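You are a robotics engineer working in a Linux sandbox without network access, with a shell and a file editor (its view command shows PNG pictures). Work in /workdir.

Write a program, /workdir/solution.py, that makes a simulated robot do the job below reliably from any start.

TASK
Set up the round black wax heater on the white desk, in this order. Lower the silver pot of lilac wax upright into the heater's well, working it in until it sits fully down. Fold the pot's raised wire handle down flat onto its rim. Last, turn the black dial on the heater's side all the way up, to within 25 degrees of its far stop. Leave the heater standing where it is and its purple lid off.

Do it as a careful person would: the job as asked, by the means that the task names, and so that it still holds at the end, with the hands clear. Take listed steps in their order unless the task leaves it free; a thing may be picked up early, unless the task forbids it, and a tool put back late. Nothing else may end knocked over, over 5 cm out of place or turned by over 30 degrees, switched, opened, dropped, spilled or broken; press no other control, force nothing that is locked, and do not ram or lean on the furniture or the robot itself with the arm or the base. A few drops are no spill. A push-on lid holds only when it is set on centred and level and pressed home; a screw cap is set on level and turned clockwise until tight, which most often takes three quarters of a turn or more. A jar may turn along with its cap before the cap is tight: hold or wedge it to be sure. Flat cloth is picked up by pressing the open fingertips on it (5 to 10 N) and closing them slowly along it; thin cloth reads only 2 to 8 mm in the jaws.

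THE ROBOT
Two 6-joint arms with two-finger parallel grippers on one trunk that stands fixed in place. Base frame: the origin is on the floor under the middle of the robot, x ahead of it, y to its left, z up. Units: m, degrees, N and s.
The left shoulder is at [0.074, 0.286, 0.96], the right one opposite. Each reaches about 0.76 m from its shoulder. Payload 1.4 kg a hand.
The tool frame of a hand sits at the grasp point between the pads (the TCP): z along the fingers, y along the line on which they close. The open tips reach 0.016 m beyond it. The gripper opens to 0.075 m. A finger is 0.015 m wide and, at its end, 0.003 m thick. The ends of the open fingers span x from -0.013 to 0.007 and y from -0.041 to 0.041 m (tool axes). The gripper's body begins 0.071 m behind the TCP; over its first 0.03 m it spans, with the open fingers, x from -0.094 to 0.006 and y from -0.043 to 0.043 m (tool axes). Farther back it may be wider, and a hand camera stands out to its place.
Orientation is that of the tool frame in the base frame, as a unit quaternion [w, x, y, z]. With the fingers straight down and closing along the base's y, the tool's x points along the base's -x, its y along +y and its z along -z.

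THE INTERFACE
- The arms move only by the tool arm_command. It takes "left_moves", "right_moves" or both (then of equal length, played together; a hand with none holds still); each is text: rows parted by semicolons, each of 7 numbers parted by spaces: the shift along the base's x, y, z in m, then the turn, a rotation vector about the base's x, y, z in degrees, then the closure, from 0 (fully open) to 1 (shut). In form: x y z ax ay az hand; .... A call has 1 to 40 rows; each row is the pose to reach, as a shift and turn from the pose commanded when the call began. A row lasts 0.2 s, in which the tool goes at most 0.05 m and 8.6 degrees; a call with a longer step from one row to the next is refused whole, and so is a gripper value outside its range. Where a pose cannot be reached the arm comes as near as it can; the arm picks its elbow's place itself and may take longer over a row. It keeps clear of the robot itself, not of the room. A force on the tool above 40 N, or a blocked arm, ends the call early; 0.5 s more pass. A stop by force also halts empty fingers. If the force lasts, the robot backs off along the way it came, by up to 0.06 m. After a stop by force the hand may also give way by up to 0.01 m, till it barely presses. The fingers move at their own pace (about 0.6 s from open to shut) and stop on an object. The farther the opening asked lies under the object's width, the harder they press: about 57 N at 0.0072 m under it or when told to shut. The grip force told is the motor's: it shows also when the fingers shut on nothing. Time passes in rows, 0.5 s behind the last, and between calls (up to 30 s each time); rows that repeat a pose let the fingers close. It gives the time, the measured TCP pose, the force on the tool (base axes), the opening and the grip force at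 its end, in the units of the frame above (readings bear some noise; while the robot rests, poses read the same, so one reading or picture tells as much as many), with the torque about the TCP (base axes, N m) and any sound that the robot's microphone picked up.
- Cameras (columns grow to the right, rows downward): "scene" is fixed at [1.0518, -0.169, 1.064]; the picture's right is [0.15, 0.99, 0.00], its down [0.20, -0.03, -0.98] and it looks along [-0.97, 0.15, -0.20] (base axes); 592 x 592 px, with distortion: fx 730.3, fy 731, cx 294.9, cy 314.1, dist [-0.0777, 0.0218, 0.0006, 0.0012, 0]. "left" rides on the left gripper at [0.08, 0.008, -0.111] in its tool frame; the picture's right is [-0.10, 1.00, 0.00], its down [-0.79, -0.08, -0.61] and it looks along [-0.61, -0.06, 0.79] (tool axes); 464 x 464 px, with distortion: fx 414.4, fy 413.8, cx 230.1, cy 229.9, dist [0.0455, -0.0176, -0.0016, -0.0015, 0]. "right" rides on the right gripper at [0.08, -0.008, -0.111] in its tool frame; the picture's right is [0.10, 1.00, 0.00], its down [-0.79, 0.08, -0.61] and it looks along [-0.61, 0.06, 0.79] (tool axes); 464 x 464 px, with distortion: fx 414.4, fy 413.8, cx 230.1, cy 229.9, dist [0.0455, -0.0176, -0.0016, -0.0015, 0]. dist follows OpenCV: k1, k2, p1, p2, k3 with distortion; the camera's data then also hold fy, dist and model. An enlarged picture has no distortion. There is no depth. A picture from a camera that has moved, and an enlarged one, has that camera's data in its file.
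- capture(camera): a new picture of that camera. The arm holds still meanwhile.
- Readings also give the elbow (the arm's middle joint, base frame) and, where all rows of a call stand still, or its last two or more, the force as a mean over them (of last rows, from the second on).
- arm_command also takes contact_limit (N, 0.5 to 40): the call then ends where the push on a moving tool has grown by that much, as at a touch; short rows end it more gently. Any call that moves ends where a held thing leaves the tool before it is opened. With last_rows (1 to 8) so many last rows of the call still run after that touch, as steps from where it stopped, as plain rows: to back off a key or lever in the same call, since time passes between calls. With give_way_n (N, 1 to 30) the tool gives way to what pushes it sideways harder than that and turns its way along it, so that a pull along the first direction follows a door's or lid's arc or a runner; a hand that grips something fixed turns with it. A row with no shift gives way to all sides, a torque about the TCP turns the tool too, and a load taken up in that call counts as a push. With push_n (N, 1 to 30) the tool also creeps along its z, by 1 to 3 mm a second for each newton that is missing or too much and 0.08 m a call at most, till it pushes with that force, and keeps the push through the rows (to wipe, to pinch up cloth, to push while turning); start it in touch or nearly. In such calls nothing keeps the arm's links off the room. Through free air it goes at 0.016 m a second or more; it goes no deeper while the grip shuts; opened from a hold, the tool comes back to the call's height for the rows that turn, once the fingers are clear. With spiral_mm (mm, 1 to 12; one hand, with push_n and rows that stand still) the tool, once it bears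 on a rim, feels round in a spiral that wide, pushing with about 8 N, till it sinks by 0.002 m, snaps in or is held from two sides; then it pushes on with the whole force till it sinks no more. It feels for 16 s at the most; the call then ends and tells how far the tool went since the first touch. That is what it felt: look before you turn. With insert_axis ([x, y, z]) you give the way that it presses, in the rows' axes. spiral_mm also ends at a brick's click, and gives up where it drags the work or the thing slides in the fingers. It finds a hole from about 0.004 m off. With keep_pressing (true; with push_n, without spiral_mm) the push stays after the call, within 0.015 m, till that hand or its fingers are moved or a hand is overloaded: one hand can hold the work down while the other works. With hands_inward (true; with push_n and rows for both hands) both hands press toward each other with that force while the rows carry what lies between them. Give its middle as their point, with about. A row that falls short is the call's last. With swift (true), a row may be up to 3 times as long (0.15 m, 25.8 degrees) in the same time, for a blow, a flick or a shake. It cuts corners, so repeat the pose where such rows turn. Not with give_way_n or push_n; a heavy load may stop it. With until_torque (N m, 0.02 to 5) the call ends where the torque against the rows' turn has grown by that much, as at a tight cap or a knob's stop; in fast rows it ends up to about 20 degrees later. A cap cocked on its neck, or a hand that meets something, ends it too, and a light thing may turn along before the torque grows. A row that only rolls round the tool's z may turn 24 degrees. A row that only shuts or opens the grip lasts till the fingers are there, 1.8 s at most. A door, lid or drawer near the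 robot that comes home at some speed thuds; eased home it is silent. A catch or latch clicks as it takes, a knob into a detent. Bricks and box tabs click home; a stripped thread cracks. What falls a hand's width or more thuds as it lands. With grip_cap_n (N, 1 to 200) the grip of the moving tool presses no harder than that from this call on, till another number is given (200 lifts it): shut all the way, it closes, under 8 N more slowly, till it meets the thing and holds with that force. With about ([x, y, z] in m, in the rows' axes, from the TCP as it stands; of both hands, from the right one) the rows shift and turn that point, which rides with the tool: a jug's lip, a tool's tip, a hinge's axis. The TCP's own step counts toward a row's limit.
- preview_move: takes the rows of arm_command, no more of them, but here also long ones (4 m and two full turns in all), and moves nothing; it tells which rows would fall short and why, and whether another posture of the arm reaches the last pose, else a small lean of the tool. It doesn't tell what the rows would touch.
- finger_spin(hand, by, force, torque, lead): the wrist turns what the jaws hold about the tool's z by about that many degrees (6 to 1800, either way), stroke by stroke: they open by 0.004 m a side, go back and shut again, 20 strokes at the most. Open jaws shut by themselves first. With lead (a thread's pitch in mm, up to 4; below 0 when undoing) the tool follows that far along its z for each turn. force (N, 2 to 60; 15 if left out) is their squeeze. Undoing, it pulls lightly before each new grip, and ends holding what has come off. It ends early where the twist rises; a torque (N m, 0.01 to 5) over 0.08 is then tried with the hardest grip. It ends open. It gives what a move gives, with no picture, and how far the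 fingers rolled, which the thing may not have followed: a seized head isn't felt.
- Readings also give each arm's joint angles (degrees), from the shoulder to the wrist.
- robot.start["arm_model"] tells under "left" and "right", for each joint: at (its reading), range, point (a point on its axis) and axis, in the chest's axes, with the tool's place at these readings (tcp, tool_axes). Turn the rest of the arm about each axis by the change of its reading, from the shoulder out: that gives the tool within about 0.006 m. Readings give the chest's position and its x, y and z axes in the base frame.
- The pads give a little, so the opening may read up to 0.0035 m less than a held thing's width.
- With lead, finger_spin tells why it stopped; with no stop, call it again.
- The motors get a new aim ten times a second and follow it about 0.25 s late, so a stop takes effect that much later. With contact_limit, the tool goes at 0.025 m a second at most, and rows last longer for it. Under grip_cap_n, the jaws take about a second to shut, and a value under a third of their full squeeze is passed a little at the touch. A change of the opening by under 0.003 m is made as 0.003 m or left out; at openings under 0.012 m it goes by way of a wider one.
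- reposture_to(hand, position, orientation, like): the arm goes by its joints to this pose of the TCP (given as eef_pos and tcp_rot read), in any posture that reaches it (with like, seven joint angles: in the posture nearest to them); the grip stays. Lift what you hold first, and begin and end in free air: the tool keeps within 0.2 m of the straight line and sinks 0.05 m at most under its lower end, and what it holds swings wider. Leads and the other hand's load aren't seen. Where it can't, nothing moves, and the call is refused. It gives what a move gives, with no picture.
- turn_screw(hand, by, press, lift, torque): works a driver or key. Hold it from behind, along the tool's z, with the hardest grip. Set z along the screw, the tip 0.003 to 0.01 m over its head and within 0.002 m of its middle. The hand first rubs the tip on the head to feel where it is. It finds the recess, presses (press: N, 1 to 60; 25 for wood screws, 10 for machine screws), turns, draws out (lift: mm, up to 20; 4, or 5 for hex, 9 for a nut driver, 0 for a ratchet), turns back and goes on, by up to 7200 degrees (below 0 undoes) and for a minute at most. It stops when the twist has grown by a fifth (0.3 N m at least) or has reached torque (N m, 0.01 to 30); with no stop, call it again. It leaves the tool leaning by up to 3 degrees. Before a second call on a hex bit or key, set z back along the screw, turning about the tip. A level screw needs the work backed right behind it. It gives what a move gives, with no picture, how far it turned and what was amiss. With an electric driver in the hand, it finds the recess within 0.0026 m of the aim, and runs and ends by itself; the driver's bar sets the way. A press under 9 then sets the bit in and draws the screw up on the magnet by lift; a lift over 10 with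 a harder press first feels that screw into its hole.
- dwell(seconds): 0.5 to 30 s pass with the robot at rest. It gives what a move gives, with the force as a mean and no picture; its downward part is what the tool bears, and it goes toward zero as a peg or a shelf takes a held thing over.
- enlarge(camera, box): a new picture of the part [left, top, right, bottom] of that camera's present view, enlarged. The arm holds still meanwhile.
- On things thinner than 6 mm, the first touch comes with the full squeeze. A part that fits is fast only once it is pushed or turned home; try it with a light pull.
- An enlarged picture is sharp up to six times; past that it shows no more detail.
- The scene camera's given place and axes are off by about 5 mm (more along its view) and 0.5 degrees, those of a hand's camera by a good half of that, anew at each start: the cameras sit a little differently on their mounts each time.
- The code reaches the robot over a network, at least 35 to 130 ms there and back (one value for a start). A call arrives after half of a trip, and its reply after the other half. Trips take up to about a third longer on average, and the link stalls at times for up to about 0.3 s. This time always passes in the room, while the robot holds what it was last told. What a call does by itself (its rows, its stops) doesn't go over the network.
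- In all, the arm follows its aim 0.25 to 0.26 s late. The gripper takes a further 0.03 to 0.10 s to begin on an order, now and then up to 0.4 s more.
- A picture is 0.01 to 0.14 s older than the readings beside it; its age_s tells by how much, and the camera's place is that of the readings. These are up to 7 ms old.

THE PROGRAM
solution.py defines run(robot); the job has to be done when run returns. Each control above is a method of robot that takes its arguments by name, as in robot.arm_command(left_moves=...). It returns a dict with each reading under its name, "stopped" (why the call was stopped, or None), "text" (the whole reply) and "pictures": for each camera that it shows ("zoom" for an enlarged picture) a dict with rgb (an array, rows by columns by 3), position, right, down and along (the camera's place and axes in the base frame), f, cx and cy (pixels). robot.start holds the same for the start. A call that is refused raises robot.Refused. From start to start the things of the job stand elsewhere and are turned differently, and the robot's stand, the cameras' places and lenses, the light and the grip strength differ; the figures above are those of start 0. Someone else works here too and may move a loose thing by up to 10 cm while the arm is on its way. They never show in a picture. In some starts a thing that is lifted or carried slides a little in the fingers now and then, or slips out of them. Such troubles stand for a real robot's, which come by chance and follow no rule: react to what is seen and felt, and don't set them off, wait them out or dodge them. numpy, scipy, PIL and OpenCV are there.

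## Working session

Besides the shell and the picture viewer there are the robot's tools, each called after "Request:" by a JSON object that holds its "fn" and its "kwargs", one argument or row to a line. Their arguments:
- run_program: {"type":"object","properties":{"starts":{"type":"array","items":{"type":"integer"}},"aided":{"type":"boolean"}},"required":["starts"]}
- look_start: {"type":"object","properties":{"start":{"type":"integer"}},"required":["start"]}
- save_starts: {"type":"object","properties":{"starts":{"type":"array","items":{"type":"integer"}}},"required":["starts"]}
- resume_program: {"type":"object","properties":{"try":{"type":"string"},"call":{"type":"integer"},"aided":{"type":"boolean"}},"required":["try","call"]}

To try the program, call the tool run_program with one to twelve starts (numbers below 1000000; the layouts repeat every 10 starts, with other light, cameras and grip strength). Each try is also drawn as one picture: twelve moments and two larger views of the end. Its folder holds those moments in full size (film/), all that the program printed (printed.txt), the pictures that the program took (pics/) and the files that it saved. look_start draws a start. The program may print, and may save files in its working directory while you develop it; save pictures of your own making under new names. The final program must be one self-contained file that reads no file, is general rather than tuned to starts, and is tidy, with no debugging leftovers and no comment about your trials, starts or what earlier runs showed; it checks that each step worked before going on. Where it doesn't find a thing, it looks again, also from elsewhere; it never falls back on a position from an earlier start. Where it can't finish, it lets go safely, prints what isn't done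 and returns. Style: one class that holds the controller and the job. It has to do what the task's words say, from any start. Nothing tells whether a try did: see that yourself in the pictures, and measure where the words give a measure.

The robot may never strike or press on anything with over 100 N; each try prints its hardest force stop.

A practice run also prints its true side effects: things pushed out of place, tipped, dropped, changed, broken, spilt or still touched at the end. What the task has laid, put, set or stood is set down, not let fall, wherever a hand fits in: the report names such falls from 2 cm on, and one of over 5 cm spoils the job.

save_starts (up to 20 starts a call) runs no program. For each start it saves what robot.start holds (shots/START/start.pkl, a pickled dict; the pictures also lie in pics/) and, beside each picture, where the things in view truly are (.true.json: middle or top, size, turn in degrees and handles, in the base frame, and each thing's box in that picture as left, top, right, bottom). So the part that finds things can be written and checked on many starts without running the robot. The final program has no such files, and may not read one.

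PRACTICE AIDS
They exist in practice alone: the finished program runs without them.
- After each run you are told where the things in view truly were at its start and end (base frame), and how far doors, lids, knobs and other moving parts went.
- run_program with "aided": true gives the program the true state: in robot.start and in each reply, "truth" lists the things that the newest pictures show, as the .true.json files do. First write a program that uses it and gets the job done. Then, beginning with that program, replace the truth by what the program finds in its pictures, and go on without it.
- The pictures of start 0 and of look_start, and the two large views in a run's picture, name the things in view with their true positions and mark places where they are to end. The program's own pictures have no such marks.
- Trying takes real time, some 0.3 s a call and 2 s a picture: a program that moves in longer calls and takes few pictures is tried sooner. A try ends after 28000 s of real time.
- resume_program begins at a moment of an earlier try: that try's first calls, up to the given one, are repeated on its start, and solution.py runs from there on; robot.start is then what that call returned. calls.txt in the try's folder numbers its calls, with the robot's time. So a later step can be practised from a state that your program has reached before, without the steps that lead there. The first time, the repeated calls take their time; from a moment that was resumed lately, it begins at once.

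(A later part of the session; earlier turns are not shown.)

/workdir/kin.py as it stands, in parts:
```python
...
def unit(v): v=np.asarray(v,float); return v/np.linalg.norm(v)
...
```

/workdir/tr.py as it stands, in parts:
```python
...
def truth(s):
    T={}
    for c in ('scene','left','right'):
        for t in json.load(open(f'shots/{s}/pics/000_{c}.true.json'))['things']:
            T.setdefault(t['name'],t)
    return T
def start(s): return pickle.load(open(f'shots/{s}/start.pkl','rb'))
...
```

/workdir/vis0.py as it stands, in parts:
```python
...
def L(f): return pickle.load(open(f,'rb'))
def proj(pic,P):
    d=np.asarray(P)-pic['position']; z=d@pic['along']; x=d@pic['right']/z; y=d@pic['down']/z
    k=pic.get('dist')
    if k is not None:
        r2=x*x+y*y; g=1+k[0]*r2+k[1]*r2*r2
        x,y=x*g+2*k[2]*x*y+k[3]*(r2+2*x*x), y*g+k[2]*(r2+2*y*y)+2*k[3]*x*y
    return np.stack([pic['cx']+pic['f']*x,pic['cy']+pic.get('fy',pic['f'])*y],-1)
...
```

View /workdir/view/m.png

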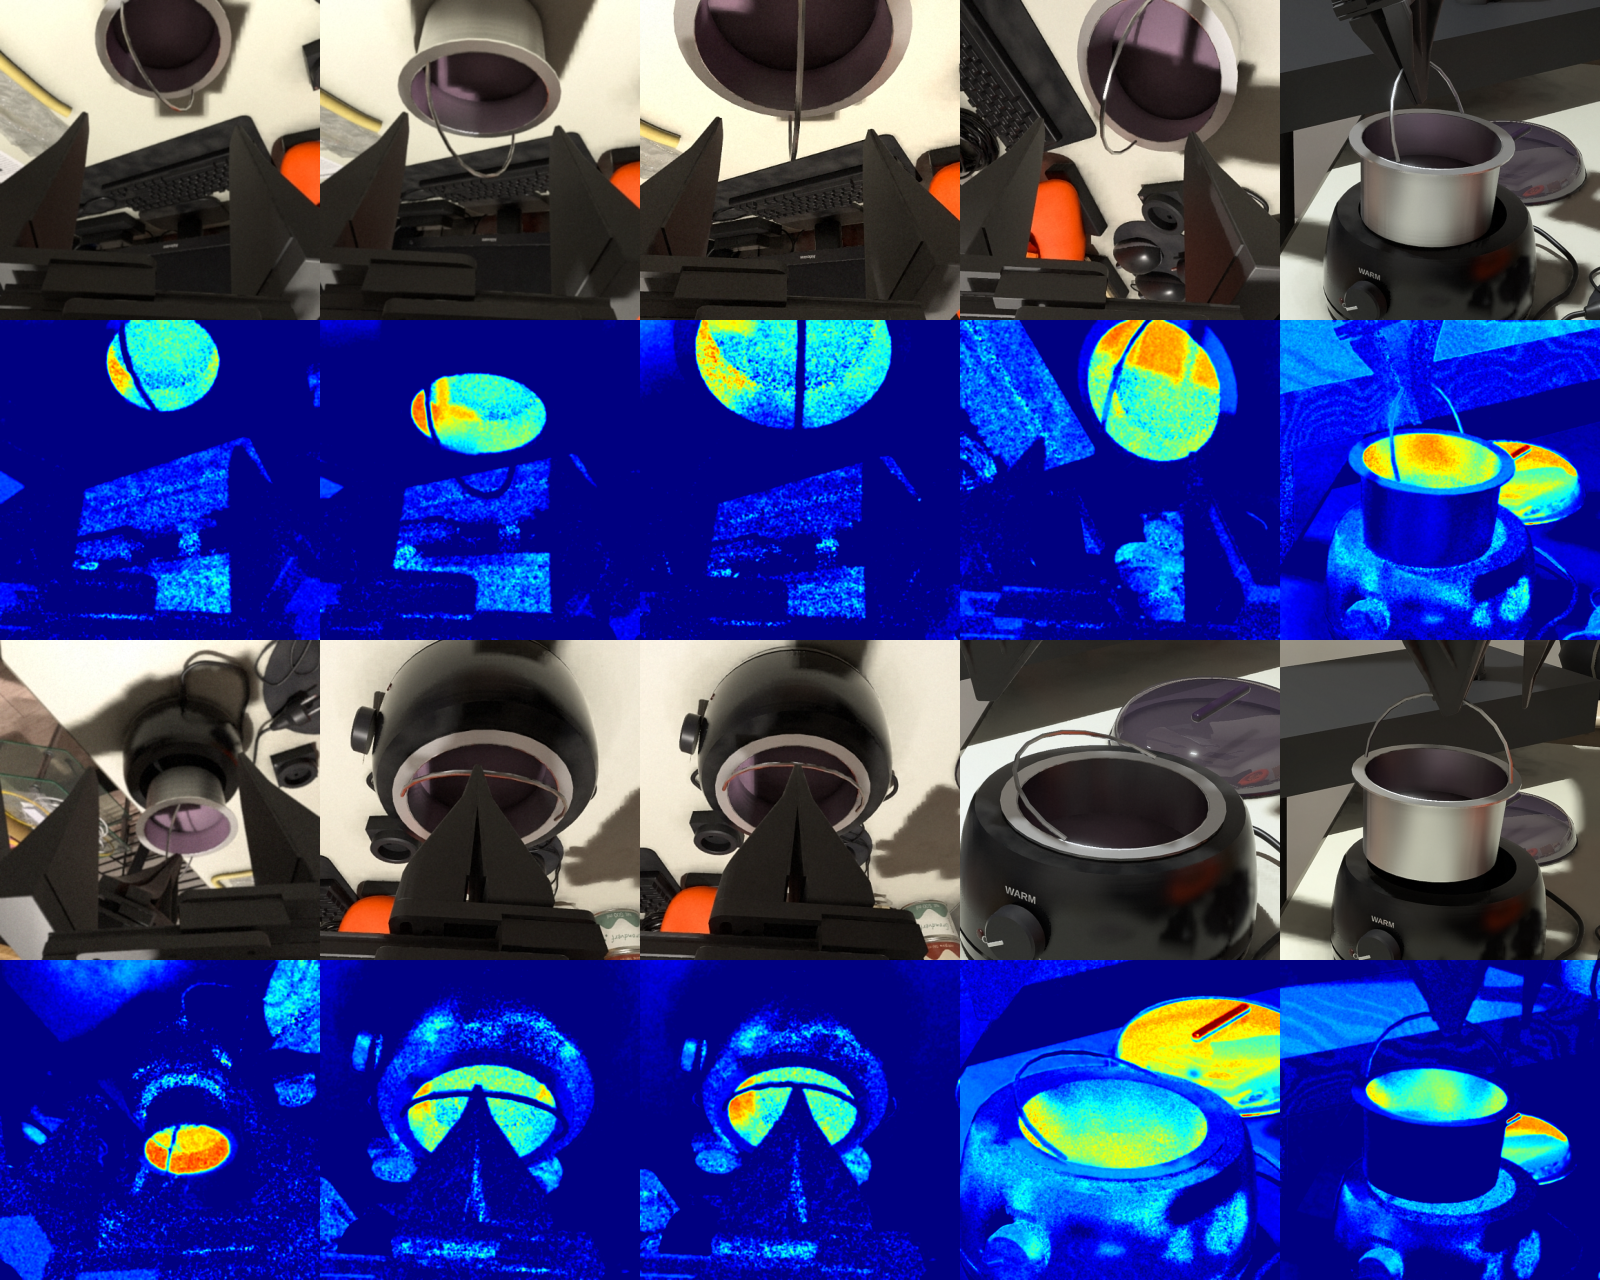

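```bash
cd /workdir; cat > vis1.py <<'E'
import cv2
from scipy.optimize import least_squares
from scipy.ndimage import map_coordinates
MOUTH_R=0.0536; FLANGE_R=0.0635; WELL_R=0.0597; TOP_R=0.077
ARCH_HALF=0.0563; ARCH_H=0.059; HINGE_UP=0.003; WIRE=0.0027
def project(pic,P):
    d=np.asarray(P)-pic['position']; z=np.maximum(d@pic['along'],1e-3); x=d@pic['right']/z; y=d@pic['down']/z
    k=pic.get('dist')
    if k is not None:
        r2=np.minimum(x*x+y*y,1.0); g=1+k[0]*r2+k[1]*r2*r2
        x,y=x*g+2*k[2]*x*y+k[3]*(r2+2*x*x), y*g+k[2]*(r2+2*y*y)+2*k[3]*x*y
    return np.stack([pic['cx']+pic['f']*x,pic['cy']+pic.get('fy',pic['f'])*y],-1)
def rays(pic,uv):
    K=np.array([[pic['f'],0,pic['cx']],[0,pic.get('fy',pic['f']),pic['cy']],[0,0,1]])
    xy=cv2.undistortPoints(np.asarray(uv,float).reshape(-1,1,2),K,pic.get('dist')).reshape(-1,2)
    d=xy[:,:1]*pic['right']+xy[:,1:]*pic['down']+pic['along']
    return d/np.linalg.norm(d,axis=1,keepdims=True)
def scale_at(pic,P): return pic['f']/max((P-pic['position'])@pic['along'],0.05)
def sample(img,uv): return map_coordinates(img,[uv[...,1],uv[...,0]],order=1,cval=np.nan)
def blur(img,s): return cv2.GaussianBlur(img.astype(np.float32),(0,0),max(s,0.6))
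def lilac(rgb,s=1.0):
    f=blur(rgb,s)
    return (np.minimum(f[...,0],f[...,2])-f[...,1])/(f.mean(2)+20)
def plane(n):
    u=unit(np.cross(n,[0,0,1] if abs(n[2])<0.7 else [0,1,0])); return u,np.cross(n,u)
def ring(c,n,r,count=120):
    a=np.linspace(0,2*np.pi,count,endpoint=False); u,v=plane(n)
    return c+r*(np.outer(np.cos(a),u)+np.outer(np.sin(a),v))
def normals(uv):
    t=np.roll(uv,-1,0)-np.roll(uv,1,0); n=np.c_[t[:,1],-t[:,0]]; n/=np.linalg.norm(n,axis=1,keepdims=True)+1e-9
    return n*np.sign(np.sum(n*(uv-uv.mean(0))))
def ring_miss(pic,d,c,n,r):
    o=pic['position']; t=((c-o)@n)/(d@n); e=o+t[:,None]*d-c; rho=np.linalg.norm(e,axis=1); e/=rho[:,None]
    g=t[:,None]*(e-np.outer((e*d).sum(1)/(d@n),n))
    return (rho-r)/np.linalg.norm(g,axis=1)*pic['f']
def search_circles(pic,layers,guess,n,r,span,depth,count=5):
    step=r/20; u,v=plane(n); ticks=np.arange(-span-1.2*r,span+1.2*r,step)
    grid=guess+ticks[None,:,None]*u+ticks[:,None,None]*v
    kx,ky=np.meshgrid(np.arange(-23,24.),np.arange(-23,24.)); rho=np.hypot(kx,ky)+1e-6
    w=np.exp(-0.5*(rho-20)**2); w/=w.sum()*rho
    layers=[(blur(img,0.25*step*scale_at(pic,guess)),k) for img,k in layers]
    toward=(pic['position']-guess)/((pic['position']-guess)@n); out=[]
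    for h in np.linspace(-depth,depth,9):
        pts=grid+h*toward; uv=project(pic,pts); score=0
        for img,k in layers:
            gy,gx=np.nan_to_num(np.gradient(sample(img,uv))); s=np.sqrt(gx*gx+gy*gy+k*k)
            score=score+cv2.filter2D(gx/s,-1,w*kx)+cv2.filter2D(gy/s,-1,w*ky)
        peak=(score>=cv2.dilate(score,np.ones((9,9))))&(score>0.08)
        out+=zip(score[peak],pts[peak])
    out.sort(key=lambda t:-t[0]); kept=[]
    for s,c in out:
        d=unit(c-pic['position'])
        if all(np.linalg.norm(np.cross(k-pic['position'],d))>0.2*r for k in kept): kept.append(c)
        if len(kept)==count: break
    return kept
def edges(img,uv,reach,signed=True):
    s=np.arange(-reach,reach+0.01,0.5); nrm=normals(uv)
    prof=np.gradient(sample(img,uv[:,None]+s[None,:,None]*nrm[:,None]),0.5,axis=1)
    seen=np.isfinite(prof).all(1); prof=np.nan_to_num(prof if signed else np.abs(prof))
    k=np.clip(prof.argmax(1),1,len(s)-2); i=np.arange(len(uv)); a,b,c=prof[i,k-1],prof[i,k],prof[i,k+1]
    off=s[k]+0.25*(a-c)/np.minimum(a-2*b+c,-1e-9)
    return (uv+off[:,None]*nrm)[seen&(b>0.4)&(b>=a)&(b>=c)],seen.mean()
def fit_circle(pic,img,c,n0,r,lean):
    u,v=plane(n0); x=np.r_[c,0,0]; px=r*scale_at(pic,c)
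    normal=lambda x: unit(n0+x[3]*u+x[4]*v)
    for reach in (0.12,0.07,0.04,0.02):
        reach=max(2.5,reach*px); tol=max(0.6,reach/5)
        pts,seen=edges(img,project(pic,ring(x[:3],normal(x),r,160)),reach)
        if len(pts)<30: return None
        d=rays(pic,pts)
        res=lambda x: np.r_[ring_miss(pic,d,x[:3],normal(x),r),x[3:]/lean*tol]
        x=least_squares(res,x,loss='cauchy',f_scale=tol,x_scale=[.01,.01,.01,.1,.1],max_nfev=25).x
    good=np.abs(res(x)[:-2])<max(1.0,0.008*px)
    return dict(c=x[:3],n=normal(x),cover=good.sum()/160,seen=seen)
def find_mouth(pic,guess,span,depth=0.04,lean=0.1,n=Z):
    rgb=pic['rgb']; tint=lilac(rgb); green=blur(rgb[...,1],0.8); best=None
    for c in search_circles(pic,[(np.log(green+12),0.05),(-tint,0.015)],guess,n,MOUTH_R,span,depth):
        m=fit_circle(pic,green,c,n,MOUTH_R,lean)
        if m is None: continue
        inside,outside=(sample(tint,project(pic,ring(m['c'],m['n'],k*MOUTH_R))) for k in (0.88,1.1))
        m['tint']=np.nanpercentile(inside,70); m['step']=np.nanpercentile(inside-outside,70)
        if m['tint']>0.025 and m['step']>0.03 and (best is None or m['cover']>best['cover']): best=m
    return best
def arch(c,n,axis,angle,t=None):
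    t=np.radians(np.arange(10,171,4.)) if t is None else t
    knots=np.linspace(0,np.pi,13); a=np.interp(t,knots,np.cos(knots))*ARCH_HALF; b=np.interp(t,knots,np.sin(knots))*ARCH_H
    ang=np.radians(angle)[...,None]; up=np.cos(ang)*np.cross(n,axis)+np.sin(ang)*n
    return c+HINGE_UP*n+a[:,None]*axis[...,None,:]+b[:,None]*up[...,None,:]
def ridge_maps(rgb,width):
    img=np.log(blur(rgb,0.22*width)+15); maps=[]; H,W=img.shape[:2]
    for a in np.radians(np.arange(0,180,15)):
        across=np.array([-np.sin(a),np.cos(a)]); along=np.array([np.cos(a),np.sin(a)])
        shift=lambda im,d: cv2.warpAffine(im,np.c_[np.eye(2),d],(W,H),borderMode=cv2.BORDER_REPLICATE)
        sm=(img+shift(img,0.6*width*along)+shift(img,-0.6*width*along))/3
        p,q=sm-shift(sm,0.9*width*across),sm-shift(sm,-0.9*width*across)
        r=np.maximum(np.maximum(np.minimum(p,q),np.minimum(-p,-q)),0).max(2)
        maps.append(blur(cv2.dilate(r/(r+0.12),np.ones((3,3))),0.35*width))
    return np.array(maps)
def arch_score(pic,maps,pts):
    uv=project(pic,pts); t=np.gradient(uv,axis=-2)
    k=np.round(np.degrees(np.arctan2(t[...,1],t[...,0]))/15).astype(int)%12
    ij=np.round(uv).astype(int); inside=((ij>=0)&(ij<maps.shape[1])).all(-1); ij=np.clip(ij,0,maps.shape[1]-1)
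    return np.where(inside,maps[k,ij[...,1],ij[...,0]],0.12).mean(-1)
def fit_handle(pic,m,yaws=np.arange(0,180,1.5),angles=np.arange(0,180.1,1.5)):
    c,n=m['c'],m['n']; maps=ridge_maps(pic['rgb'],WIRE*scale_at(pic,c+0.03*n))
    def best(yaws,angles):
        Y,A=np.meshgrid(yaws,angles,indexing='ij'); ax=np.stack([np.cos(np.radians(Y)),np.sin(np.radians(Y)),0*Y],-1)
        ax-=(ax@n)[...,None]*n; ax/=np.linalg.norm(ax,axis=-1,keepdims=True)
        S=arch_score(pic,maps,arch(c,n,ax,A)); i=np.unravel_index(S.argmax(),S.shape)
        return dict(yaw=Y[i],angle=A[i],axis=ax[i],score=S[i],S=S)
    b=best(yaws,angles); fine=np.arange(-2,2.1,0.5)
    return {**best(b['yaw']+fine,b['angle']+fine),'S':b['S']}
E
cat > t4.py <<'E'
from vis0 import *; from tr import *; import glob,time,sys
exec(open('vis1.py').read())
fs=sorted(glob.glob('runs/002*/*pot*.pkl')+glob.glob('runs/003_start1/*.pkl')+glob.glob('runs/005*/*.pkl')+glob.glob('runs/006*/*_f*.pkl'))
for f in fs:
    d=L(f); pic=d['pic']; T=d['truth']; c=np.array(T['pot handle']['pivot'])-[0,0,0.003]
    t=time.time(); m=find_mouth(pic,c+[0.01,-0.02,0],0.12)
    if m is None: print(f[5:],None); continue
    h=fit_handle(pic,m); yaw=T['wax pot']['yaw']; now=T['pot handle']['now']
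    dy=(h['yaw']-yaw+90)%180-90; ang=h['angle'] if abs((h['yaw']-yaw+180)%360-180)<90 else 180-h['angle']
    print(f[5:].ljust(26),np.round((m['c']-c)*1e3,1),np.round(np.degrees(m['n'][:2]),1),'cov %.2f/%.2f tint %.2f %.2f'%(m['cover'],m['seen'],m['tint'],m['step']),'dyaw %.1f ang %.1f/%.1f sc %.2f'%(dy,ang,now,h['score']),'%.1fs'%(time.time()-t))
E
python3 t4.py 2>&1 | grep -v Warn
```

```text
002_start3/h_pot.pkl       [1.6 6.2 1.3] [-1.8 -0.4] cov 0.79/0.81 tint 0.04 0.14 dyaw 3.0 ang 91.5/90.0 sc 0.74 0.5s
002_start3/h_pot2.pkl      [-2.2  4.9  6.9] [-3.7 -0.5] cov 0.69/1.00 tint 0.04 0.13 dyaw 1.5 ang 89.0/90.0 sc 0.55 0.4s
002_start3/hz_pot.pkl      [1.3 6.1 2. ] [-1.4 -0.5] cov 0.78/0.83 tint 0.04 0.13 dyaw 3.0 ang 90.5/90.0 sc 0.69 0.4s
002_start3/hz_pot2.pkl     [-1.2  4.5  3.8] [-0.6 -0.1] cov 0.88/1.00 tint 0.05 0.13 dyaw 2.5 ang 89.5/90.0 sc 0.66 0.4s
002_start3/s_pot.pkl       [ 69.6 -58.1  47.6] [-1.1  2.4] cov 0.64/1.00 tint 0.07 0.14 dyaw -6.0 ang 29.0/90.0 sc 0.41 0.5s
003_start1/l0.pkl          [-4.3 -0.1  8.9] [0.9 0.7] cov 0.96/1.00 tint 0.09 0.17 dyaw -1.0 ang 88.5/90.0 sc 0.47 0.4s
003_start1/l5.pkl          [-1.9 -2.9  2.6] [1.5 1.5] cov 0.90/1.00 tint 0.10 0.19 dyaw 52.5 ang 146.5/91.3 sc 0.50 0.4s
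003_start1/l6.pkl          [ 10.8 -21.2 -34.9] [-0.2  6.7] cov 0.57/1.00 tint 0.03 0.11 dyaw -23.0 ang 25.5/14.3 sc 0.58 0.4s
003_start1/l7.pkl          [ 30.1 -45.3  -8.8] [-2.2  8.2] cov 0.53/1.00 tint 0.03 0.12 dyaw 8.0 ang 110.0/14.8 sc 0.51 0.4s
003_start1/r0.pkl          [-2.5 -2.9 -1.6] [-1.3  0. ] cov 0.47/0.48 tint 0.04 0.14 dyaw 3.0 ang 90.5/90.0 sc 0.48 0.4s
003_start1/r1.pkl          [-1.4 -1.8 -1.3] [-0.8  0.7] cov 0.66/0.68 tint 0.03 0.14 dyaw 1.5 ang 89.5/90.0 sc 0.60 0.4s
003_start1/r2.pkl          [ 47.9  -9.8 -38.1] [ 0.1 -7.6] cov 0.46/0.86 tint 0.04 0.10 dyaw 16.5 ang 114.0/90.0 sc 0.46 0.4s
003_start1/r3.pkl None
003_start1/r4.pkl          [-1.3 -2.4 -0.1] [1.  0.7] cov 0.65/0.68 tint 0.03 0.11 dyaw 3.0 ang 91.0/90.1 sc 0.52 0.4s
003_start1/r5.pkl          [ 1.7 -2.8  1.5] [1.8 0.1] cov 0.68/0.69 tint 0.06 0.15 dyaw 2.5 ang 92.5/91.3 sc 0.52 0.4s
003_start1/r6.pkl None
003_start1/r7.pkl None
003_start1/s2.pkl          [ 3.   0.8 -3.6] [-0.4  0.1] cov 0.80/1.00 tint 0.05 0.13 dyaw -11.5 ang 175.0/90.0 sc 0.39 0.5s
003_start1/s3.pkl          [ 3.1  1.  -3.6] [-0.4  0.1] cov 0.86/1.00 tint 0.05 0.13 dyaw 0.0 ang 89.0/90.1 sc 0.52 0.6s
003_start1/s5.pkl          [ 3.5  1.6 -5. ] [1.6 0.3] cov 0.98/1.00 tint 0.05 0.11 dyaw 2.5 ang 88.5/91.3 sc 0.64 0.6s
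003_start1/s6.pkl          [-73.  127.1 -58.8] [-0.1 -0.3] cov 0.43/0.88 tint 0.06 0.15 dyaw -38.5 ang 39.0/14.3 sc 0.38 0.6s
003_start1/s7.pkl          [-68.1 122.  -54.5] [-0.7  0.2] cov 0.41/0.86 tint 0.06 0.16 dyaw -36.0 ang 37.0/14.8 sc 0.42 0.6s
005_start8/l0.pkl          [ 78.9 -55.9 -46.1] [-0.2  3. ] cov 0.61/1.00 tint 0.04 0.09 dyaw -5.0 ang 41.5/90.0 sc 0.37 0.4s
005_start8/l5.pkl          [15.   8.5 -0.2] [-2.5  0.4] cov 0.91/1.00 tint 0.11 0.17 dyaw 5.5 ang 70.5/67.4 sc 0.47 0.4s
005_start8/l6.pkl          [16.7  9.8  0.8] [-1.9  0.2] cov 0.93/1.00 tint 0.12 0.16 dyaw 2.0 ang 66.5/67.6 sc 0.47 0.4s
005_start8/l7.pkl          [16.  10.9  1. ] [-1.5 -2.1] cov 0.99/1.00 tint 0.12 0.17 dyaw 2.5 ang 74.5/75.2 sc 0.63 0.4s
005_start8/r-0.002.pkl     [ 3.8  6.7 19.7] [-4.5  1. ] cov 0.82/1.00 tint 0.06 0.13 dyaw 0.5 ang 89.0/90.0 sc 0.72 0.4s
005_start8/r0.04.pkl       [ 6.3  5.5 22. ] [-4.7  1.4] cov 0.78/0.89 tint 0.07 0.13 dyaw 0.0 ang 89.5/90.0 sc 0.71 0.4s
005_start8/r0.08.pkl       [ 9.9  5.2 22.2] [-4.4  0.7] cov 0.74/0.78 tint 0.06 0.13 dyaw 1.0 ang 89.5/90.0 sc 0.63 0.4s
005_start8/r3.pkl          [ 3.6  8.5 19.6] [-4.3  0.7] cov 0.78/1.00 tint 0.10 0.16 dyaw 0.5 ang 63.0/63.5 sc 0.60 0.4s
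005_start8/r4.pkl          [ 4.8  7.9 19.7] [-4.3  1.2] cov 0.71/1.00 tint 0.09 0.14 dyaw 0.5 ang 66.0/66.2 sc 0.60 0.4s
005_start8/r5.pkl          [ 0.7 16.4 19.9] [-5.1  1.1] cov 0.82/1.00 tint 0.10 0.15 dyaw 1.0 ang 66.5/67.4 sc 0.58 0.4s
005_start8/r6.pkl          [-1.3 16.4 19. ] [-4.6  1.1] cov 0.86/1.00 tint 0.10 0.15 dyaw 0.5 ang 66.5/67.6 sc 0.60 0.4s
005_start8/r7.pkl          [ 0.1 17.8 21.9] [-3.5 -1.5] cov 0.79/0.81 tint 0.10 0.17 dyaw 0.5 ang 74.0/75.2 sc 0.57 0.4s
005_start8/s3.pkl          [-5.1 -0.2  1.2] [ 0.3 -0.2] cov 0.91/1.00 tint 0.08 0.13 dyaw -1.0 ang 62.0/63.5 sc 0.54 0.5s
005_start8/s5.pkl          [-4.4 -1.8  1.9] [-0.2  2.1] cov 0.99/1.00 tint 0.08 0.11 dyaw 0.5 ang 67.5/67.4 sc 0.60 0.6s
005_start8/s6.pkl          [-4.7 -2.7  2. ] [-0.2  2.3] cov 0.99/1.00 tint 0.08 0.10 dyaw 0.0 ang 68.5/67.6 sc 0.50 0.6s
005_start8/s7.pkl          [-5.6 -1.8  1.5] [0.3 0. ] cov 0.96/1.00 tint 0.07 0.09 dyaw 0.0 ang 76.5/75.2 sc 0.63 0.5s
006_start8/l_f3.pkl        [23.9  2.6 -5.3] [ 1.8 -2.6] cov 0.73/1.00 tint 0.09 0.15 dyaw 23.0 ang 6.5/18.9 sc 0.60 0.4s
006_start8/r_f1.pkl        [ 1.3 16.5 11. ] [-5.  -1.7] cov 0.76/1.00 tint 0.04 0.11 dyaw -2.0 ang 24.0/23.1 sc 0.61 0.4s
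006_start8/r_f2.pkl        [-1.2 15.5  9.5] [-3.3  0.4] cov 0.51/1.00 tint 0.03 0.10 dyaw 0.5 ang 19.5/18.9 sc 0.46 0.5s
006_start8/r_f3.pkl        [ 3.2 16.6 12.7] [-4.8 -1.9] cov 0.78/1.00 tint 0.04 0.12 dyaw -0.5 ang 20.0/18.9 sc 0.63 0.4s
006_start8/s_f1.pkl        [-3.5 -2.7  2.2] [0.2 0.1] cov 0.96/1.00 tint 0.06 0.09 dyaw 0.0 ang 23.5/23.1 sc 0.56 0.5s
006_start8/s_f2.pkl        [-4.3 -2.1  1.6] [0.3 0.1] cov 0.96/1.00 tint 0.04 0.07 dyaw 0.5 ang 19.0/18.9 sc 0.62 0.5s
006_start8/s_f3.pkl        [-4.2 -2.2  1.8] [ 0.3 -0. ] cov 0.98/1.00 tint 0.05 0.07 dyaw 0.0 ang 18.5/18.9 sc 0.67 0.5s
```

```bash
cd /workdir; python3 - <<'E'
s=open('vis1.py').read()
s=s.replace('''    return (np.minimum(f[...,0],f[...,2])-f[...,1])/(f.mean(2)+20)''','''    return ((f[...,0]+f[...,2])/2-f[...,1]-0.15*np.abs(f[...,0]-f[...,2]))/(f.mean(2)+20)''')
s=s.replace('''        d=unit(c-pic['position'])
        if all(np.linalg.norm(np.cross(k-pic['position'],d))>0.2*r for k in kept): kept.append(c)''','''        uv=project(pic,ring(c,n,r,8))
        if all(np.abs(uv-project(pic,ring(k,n,r,8))).max()>0.1*r*scale_at(pic,c) for k in kept): kept.append(c)''')
a=s.index('def fit_circle'); b=s.index('def arch(')
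s=s[:a]+'''def fit_circle(pic,rough,fine,c,n0,r,lean):
    u,v=plane(n0); x=np.r_[c,0,0]; px=r*scale_at(pic,c)
    normal=lambda x: unit(n0+x[3]*u+x[4]*v)
    for img,reach in ((rough,0.12),(rough,0.07),(rough,0.04),(fine,0.02)):
        reach=max(2.5,reach*px); tol=max(0.6,reach/5)
        pts,seen=edges(img,project(pic,ring(x[:3],normal(x),r,160)),reach)
        if len(pts)<30: return None
        d=rays(pic,pts)
        res=lambda x: np.r_[ring_miss(pic,d,x[:3],normal(x),r),x[3:]/lean*tol]
        x=least_squares(res,x,loss='cauchy',f_scale=tol,x_scale=[.01,.01,.01,.1,.1],max_nfev=25).x
    c,n=x[:3],normal(x); d=d[np.abs(res(x)[:-2])<max(1.0,0.01*px)]
    spokes=pic['position']+d*((c-pic['position'])@n/(d@n))[:,None]-c
    return dict(c=c,n=n,spokes=spokes,seen=seen)
def across(pic,img,m,k): return sample(img,project(pic,m['c']+k*m['spokes']))
def find_mouth(pic,guess,span,depth=0.04,lean=0.1,n=Z):
    rgb=pic['rgb']; tint=lilac(rgb,1.5); green=blur(rgb[...,1],0.8); shade=np.log(green+12); best=None
    for c in search_circles(pic,[(shade,0.05),(-tint,0.015)],guess,n,MOUTH_R,span,depth,8):
        m=fit_circle(pic,30*(shade-6*tint),green,c,n,MOUTH_R,lean)
        if m is None: continue
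        inside,outside=across(pic,tint,m,0.88),across(pic,tint,m,1.1)
        m['cover']=np.sum((inside>0.035)&(inside-outside>0.035))/160
        m['tint']=np.nanmedian(inside); m['step']=np.nanmedian(inside-outside)
        if best is None or m['cover']>best['cover']: best=m
    return best
'''+s[b:]
open('vis1.py','w').write(s)
E
python3 t4.py 2>&1 | grep -v Warn
```

```text
002_start3/h_pot.pkl       [1.6 6.2 1.3] [-1.8 -0.3] cov 0.71/0.82 tint 0.09 0.12 dyaw 3.0 ang 91.5/90.0 sc 0.74 0.5s
002_start3/h_pot2.pkl      [-1.1  5.2  3.2] [-0.5  0. ] cov 0.88/1.00 tint 0.09 0.11 dyaw 2.5 ang 90.0/90.0 sc 0.71 0.5s
002_start3/hz_pot.pkl      [1.3 6.1 2. ] [-1.3 -0.4] cov 0.69/0.84 tint 0.09 0.12 dyaw 3.0 ang 90.5/90.0 sc 0.69 0.5s
002_start3/hz_pot2.pkl     [-1.3  4.5  3.9] [-0.5 -0.1] cov 0.76/1.00 tint 0.09 0.11 dyaw 2.5 ang 89.5/90.0 sc 0.66 0.5s
002_start3/s_pot.pkl       [15.3  1.6  1.9] [-0.3  0.1] cov 0.94/1.00 tint 0.12 0.16 dyaw 0.0 ang 90.0/90.0 sc 0.69 0.6s
003_start1/l0.pkl          [-4.3 -0.2  8.9] [0.8 0.6] cov 0.97/1.00 tint 0.12 0.15 dyaw -1.0 ang 88.5/90.0 sc 0.47 0.4s
003_start1/l5.pkl          [-2.1 -2.7  2.7] [1.5 1.4] cov 0.86/1.00 tint 0.12 0.16 dyaw -8.0 ang 134.5/91.3 sc 0.51 0.5s
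003_start1/l6.pkl          [ 12.4 -22.6 -37.2] [-1.   6.7] cov 0.39/1.00 tint 0.08 0.11 dyaw -24.5 ang 28.0/14.3 sc 0.59 0.5s
003_start1/l7.pkl          [ 30.7 -47.9 -10.9] [-4.1  8.3] cov 0.34/1.00 tint 0.08 0.12 dyaw 5.5 ang 107.0/14.8 sc 0.54 0.5s
003_start1/r0.pkl          [-2.8 -3.  -1.5] [-1.5 -0.1] cov 0.47/0.48 tint 0.09 0.12 dyaw 2.5 ang 91.0/90.0 sc 0.48 0.4s
003_start1/r1.pkl          [-1.4 -1.8 -1.3] [-0.8  0.6] cov 0.61/0.68 tint 0.08 0.11 dyaw 1.5 ang 89.5/90.0 sc 0.60 0.5s
003_start1/r2.pkl          [-0.4 -2.4 -1. ] [-0.8  0.5] cov 0.54/0.69 tint 0.08 0.11 dyaw 2.5 ang 90.5/90.0 sc 0.57 0.5s
003_start1/r3.pkl          [-0.7 -2.2 -0.7] [-0.5  0.3] cov 0.54/0.68 tint 0.07 0.09 dyaw 2.5 ang 91.0/90.1 sc 0.49 0.5s
003_start1/r4.pkl          [-1.2 -2.4 -0.2] [1.  0.7] cov 0.51/0.68 tint 0.06 0.08 dyaw 3.0 ang 91.0/90.1 sc 0.52 0.5s
003_start1/r5.pkl          [ 1.7 -2.8  1.5] [1.8 0.1] cov 0.66/0.69 tint 0.11 0.14 dyaw 2.5 ang 92.5/91.3 sc 0.52 0.5s
003_start1/r6.pkl          [115.6  59.3 -44.4] [-1.  -1.3] cov 0.17/1.00 tint 0.03 0.04 dyaw -33.0 ang 44.0/14.3 sc 0.60 0.5s
003_start1/r7.pkl          [180.2 105.4 -23.1] [ 1.4 -0.4] cov 0.17/1.00 tint 0.07 0.02 dyaw -15.5 ang 77.0/14.8 sc 0.44 0.5s
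003_start1/s2.pkl          [ 2.8  0.9 -3.7] [-0.4  0. ] cov 0.77/1.00 tint 0.09 0.13 dyaw -12.0 ang 175.0/90.0 sc 0.39 0.6s
003_start1/s3.pkl          [ 2.9  1.1 -3.7] [-0.4  0.1] cov 0.86/1.00 tint 0.09 0.12 dyaw 0.0 ang 89.0/90.1 sc 0.52 0.6s
003_start1/s5.pkl          [ 3.1  1.9 -5.2] [1.6 0.2] cov 0.86/1.00 tint 0.07 0.10 dyaw 2.5 ang 88.5/91.3 sc 0.64 0.6s
003_start1/s6.pkl          [-41.1  93.1 -40.6] [-1.6 -0.7] cov 0.20/0.88 tint 0.08 0.12 dyaw -40.0 ang 24.0/14.3 sc 0.32 0.6s
003_start1/s7.pkl          [-59.7 113.8 -49.7] [-1.1  0.7] cov 0.23/0.86 tint 0.07 0.11 dyaw -38.0 ang 36.5/14.8 sc 0.41 0.6s
005_start8/l0.pkl          [ 84.  -63.1 -49.4] [-1.1  1.3] cov 0.33/1.00 tint 0.06 0.06 dyaw -3.5 ang 42.0/90.0 sc 0.35 0.5s
005_start8/l5.pkl          [14.9  8.5 -0.2] [-2.5  0.3] cov 0.89/1.00 tint 0.15 0.16 dyaw 6.0 ang 70.0/67.4 sc 0.47 0.5s
005_start8/l6.pkl          [16.7  9.8  0.8] [-1.9  0.3] cov 0.90/1.00 tint 0.15 0.16 dyaw 2.0 ang 66.5/67.6 sc 0.47 0.5s
005_start8/l7.pkl          [16.  10.9  1. ] [-1.4 -2.1] cov 0.98/1.00 tint 0.15 0.16 dyaw 2.0 ang 74.0/75.2 sc 0.63 0.5s
005_start8/r-0.002.pkl     [ 3.7  7.8 18.2] [-5.3  0.4] cov 0.72/1.00 tint 0.10 0.11 dyaw 1.0 ang 90.5/90.0 sc 0.74 0.5s
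005_start8/r0.04.pkl       [ 6.6  6.7 20.1] [-5.5  0.8] cov 0.73/0.91 tint 0.11 0.12 dyaw 0.5 ang 91.0/90.0 sc 0.73 0.5s
005_start8/r0.08.pkl       [ 9.9  5.4 21.9] [-4.5  0.6] cov 0.72/0.78 tint 0.10 0.12 dyaw 1.0 ang 89.5/90.0 sc 0.63 0.5s
005_start8/r3.pkl          [ 3.6  8.9 19.1] [-4.6  0.4] cov 0.71/1.00 tint 0.12 0.13 dyaw 0.5 ang 63.5/63.5 sc 0.60 0.5s
005_start8/r4.pkl          [ 4.8  8.4 19.1] [-4.8  0.9] cov 0.76/1.00 tint 0.11 0.12 dyaw 1.0 ang 66.5/66.2 sc 0.60 0.5s
005_start8/r5.pkl          [ 0.7 16.5 19.8] [-5.   1.1] cov 0.72/1.00 tint 0.13 0.14 dyaw 1.0 ang 66.5/67.4 sc 0.57 0.5s
005_start8/r6.pkl          [-1.4 16.6 18.7] [-4.6  0.9] cov 0.70/1.00 tint 0.12 0.14 dyaw 0.5 ang 67.0/67.6 sc 0.60 0.5s
005_start8/r7.pkl          [ 0.2 17.7 22. ] [-3.4 -1.5] cov 0.73/0.81 tint 0.13 0.14 dyaw 0.5 ang 73.5/75.2 sc 0.58 0.5s
005_start8/s3.pkl          [-5.1 -0.2  1.1] [ 0.3 -0.2] cov 0.85/1.00 tint 0.10 0.11 dyaw -1.5 ang 62.0/63.5 sc 0.54 0.6s
005_start8/s5.pkl          [-4.3 -1.9  2. ] [-0.2  2.1] cov 0.91/1.00 tint 0.09 0.11 dyaw 0.5 ang 67.5/67.4 sc 0.60 0.6s
005_start8/s6.pkl          [-4.7 -2.8  2. ] [-0.2  2.3] cov 0.87/1.00 tint 0.09 0.10 dyaw 0.0 ang 68.5/67.6 sc 0.50 0.6s
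005_start8/s7.pkl          [-5.6 -1.8  1.5] [0.3 0. ] cov 0.74/1.00 tint 0.07 0.08 dyaw 0.0 ang 76.5/75.2 sc 0.63 0.7s
006_start8/l_f3.pkl        [17.5  9.8  0.2] [-2.1 -2.6] cov 0.78/1.00 tint 0.12 0.14 dyaw 6.5 ang 10.0/18.9 sc 0.61 0.5s
006_start8/r_f1.pkl        [ 1.3 16.5 10.9] [-4.9 -1.7] cov 0.63/1.00 tint 0.09 0.10 dyaw -2.5 ang 24.0/23.1 sc 0.61 0.5s
006_start8/r_f2.pkl        [-1.7 15.6 10.8] [-3.7 -1.1] cov 0.36/1.00 tint 0.06 0.06 dyaw 4.5 ang 19.5/18.9 sc 0.44 0.5s
006_start8/r_f3.pkl        [ 3.2 16.6 12.7] [-4.8 -1.9] cov 0.64/1.00 tint 0.09 0.10 dyaw 2.0 ang 20.0/18.9 sc 0.63 0.5s
006_start8/s_f1.pkl        [-3.5 -2.6  2.2] [0.2 0.1] cov 0.67/1.00 tint 0.07 0.08 dyaw 0.5 ang 24.0/23.1 sc 0.56 0.6s
006_start8/s_f2.pkl        [-4.5 -1.9  1.5] [0.3 0.1] cov 0.51/1.00 tint 0.04 0.06 dyaw 0.5 ang 19.0/18.9 sc 0.62 0.6s
006_start8/s_f3.pkl        [-4.1 -2.2  1.8] [ 0.2 -0. ] cov 0.59/1.00 tint 0.06 0.07 dyaw 0.0 ang 18.5/18.9 sc 0.67 0.6s
```

```bash
cd /workdir; cat >> vis1.py <<'E'
def find_well(pic,guess,span,depth=0.04,lean=0.1):
    grey=blur(pic['rgb'].mean(2),1.0); shade=np.log(grey+12); best=None; dark=0.45*np.percentile(grey,97)
    for c in search_circles(pic,[(np.log(np.minimum(grey,dark)+12),0.05)],guess,Z,WELL_R,span,depth,10):
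        m=fit_circle(pic,30*shade,grey,c,Z,WELL_R,lean)
        if m is None: continue
        inside,outside=across(pic,grey,m,0.92),across(pic,grey,m,1.12)
        m['cover']=np.sum((inside<0.4*dark)&(outside<1.3*dark)&(outside>inside+3))/160
        m['in']=np.nanmedian(inside); m['out']=np.nanmedian(outside); m['dark']=dark
        if best is None or m['cover']>best['cover']: best=m
    return best
E
cat > t5.py <<'E'
from vis0 import *; from tr import *; import time,warnings; warnings.simplefilter('ignore')
exec(open('vis1.py').read())
for s in range(20):
    d=start(s); T=truth(s); w=np.array(T['wax heater']['centre']); w[2]=0.827; c=np.array(T['wax pot']['centre']); c[2]=0.806
    t=time.time(); o=f'{s:2d}'
    for cam in('scene','left'):
        m=find_well(d['pictures'][cam],np.array([0.5,0,0.83]),0.35,0.04)
        o+=f" | {cam} {np.round((m['c']-w)*1e3)} {np.round(np.degrees(m['n'][:2]))} cov {m['cover']:.2f} {m['in']:.0f} {m['out']:.0f} {m['dark']:.0f}"
    m=find_mouth(d['pictures']['scene'],np.array([0.5,0,0.81]),0.35)
    print(o,'| pot',np.round((m['c']-c)*1e3),'%.2f'%m['cover'],'%.1fs'%(time.time()-t))
E
python3 t5.py
```

```text
 0 | scene [10.  3. -3.] [-0.  0.] cov 1.00 4 58 91 | left [ 1. 18. -1.] [ 2. -4.] cov 0.95 5 37 111 | pot [17.  2.  1.] 0.87 1.2s
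 1 | scene [ 0.  6. -7.] [-0.  0.] cov 1.00 3 46 96 | left [261.  57.   4.] [-0.  1.] cov 0.41 10 30 98 | pot [ 8. -3.  1.] 0.98 1.2s
 2 | scene [-8. 16. -1.] [ 0. -0.] cov 0.92 2 44 100 | left [  5. -24.   3.] [-2.  3.] cov 0.96 5 38 105 | pot [-1.  9.  3.] 0.91 1.2s
 3 | scene [12.  8. -1.] [-0. -0.] cov 1.00 4 49 104 | left [-1. -8.  6.] [-0.  1.] cov 0.93 4 35 102 | pot [16. -0.  3.] 0.92 1.3s
 4 | scene [10. -4.  2.] [ 0. -0.] cov 1.00 5 36 82 | left [ -5. -10.   0.] [1. 3.] cov 0.97 4 40 114 | pot [ 14. -14.   5.] 0.98 1.2s
 5 | scene [1. 3. 5.] [ 0. -0.] cov 0.97 4 46 112 | left [ 2. -4.  2.] [-2. -1.] cov 0.91 5 31 96 | pot [12.  6. 12.] 0.93 1.2s
 6 | scene [ 5. 11. -6.] [0. 0.] cov 1.00 6 49 99 | left [  4. -30.  12.] [-4.  5.] cov 0.68 7 39 107 | pot [ 8.  2. -4.] 0.99 1.1s
 7 | scene [ 6.  2. -2.] [-1.  0.] cov 0.97 4 46 108 | left [-1. 13. -3.] [ 2. -0.] cov 0.79 9 44 100 | pot [15.  3.  8.] 0.99 1.2s
 8 | scene [-9.  1. -1.] [0. 0.] cov 1.00 4 39 88 | left [17.  2. -1.] [-5. -1.] cov 0.62 15 41 109 | pot [-0. -5.  6.] 0.96 1.1s
 9 | scene [ 2.  4. -4.] [-0.  0.] cov 1.00 7 56 111 | left [ 3.  6. -1.] [-1. -1.] cov 0.78 10 43 104 | pot [ 6. -3.  3.] 1.00 1.2s
10 | scene [ 7.  3. -3.] [-0.  0.] cov 1.00 3 50 85 | left [ 3. 17. -6.] [ 2. -3.] cov 0.95 5 40 113 | pot [15.  0.  2.] 1.00 1.1s
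11 | scene [ 6.  2. -2.] [-0. -0.] cov 1.00 3 37 91 | left [-4. -8.  4.] [-1.  2.] cov 0.65 14 43 112 | pot [13. -3.  5.] 0.92 1.2s
12 | scene [-8. -6. -5.] [-0.  0.] cov 1.00 3 39 93 | left [  5. -23.   4.] [-2.  3.] cov 0.92 4 38 110 | pot [ -1. -13.   1.] 1.00 1.1s
13 | scene [11.  6. -6.] [0. 0.] cov 0.92 8 63 87 | left [-4. -9.  4.] [-0.  2.] cov 0.93 3 32 101 | pot [441. 655. -47.] 0.61 1.2s
14 | scene [13.  5. -6.] [-0.  0.] cov 0.94 3 37 97 | left [ -7. -16.   0.] [1. 3.] cov 0.96 2 39 113 | pot [26. -5.  6.] 1.00 1.2s
15 | scene [ 9.  2. -1.] [-1. -0.] cov 0.99 2 35 105 | left [5. 3. 5.] [-2. -1.] cov 0.98 5 38 111 | pot [19. -4. 10.] 0.97 1.2s
16 | scene [-15.  12.   1.] [ 0. -0.] cov 1.00 6 47 98 | left [  1. -33.  15.] [-4.  6.] cov 0.73 8 43 112 | pot [-9. -0.  4.] 0.99 1.1s
17 | scene [ 0.  1. -5.] [-0. -0.] cov 1.00 2 41 110 | left [-7. 11.  2.] [ 2. -0.] cov 0.68 8 37 103 | pot [ 8. -2.  0.] 0.94 1.2s
18 | scene [7. 7. 4.] [0. 0.] cov 1.00 4 52 107 | left [ 9. -1. 13.] [-3. -1.] cov 0.71 11 34 104 | pot [19.  3. 12.] 0.94 1.2s
19 | scene [-5. -4.  1.] [0. 0.] cov 1.00 7 51 111 | left [8. 6. 2.] [-1. -1.] cov 0.82 11 46 112 | pot [ 4. -8.  8.] 0.93 1.1s
```

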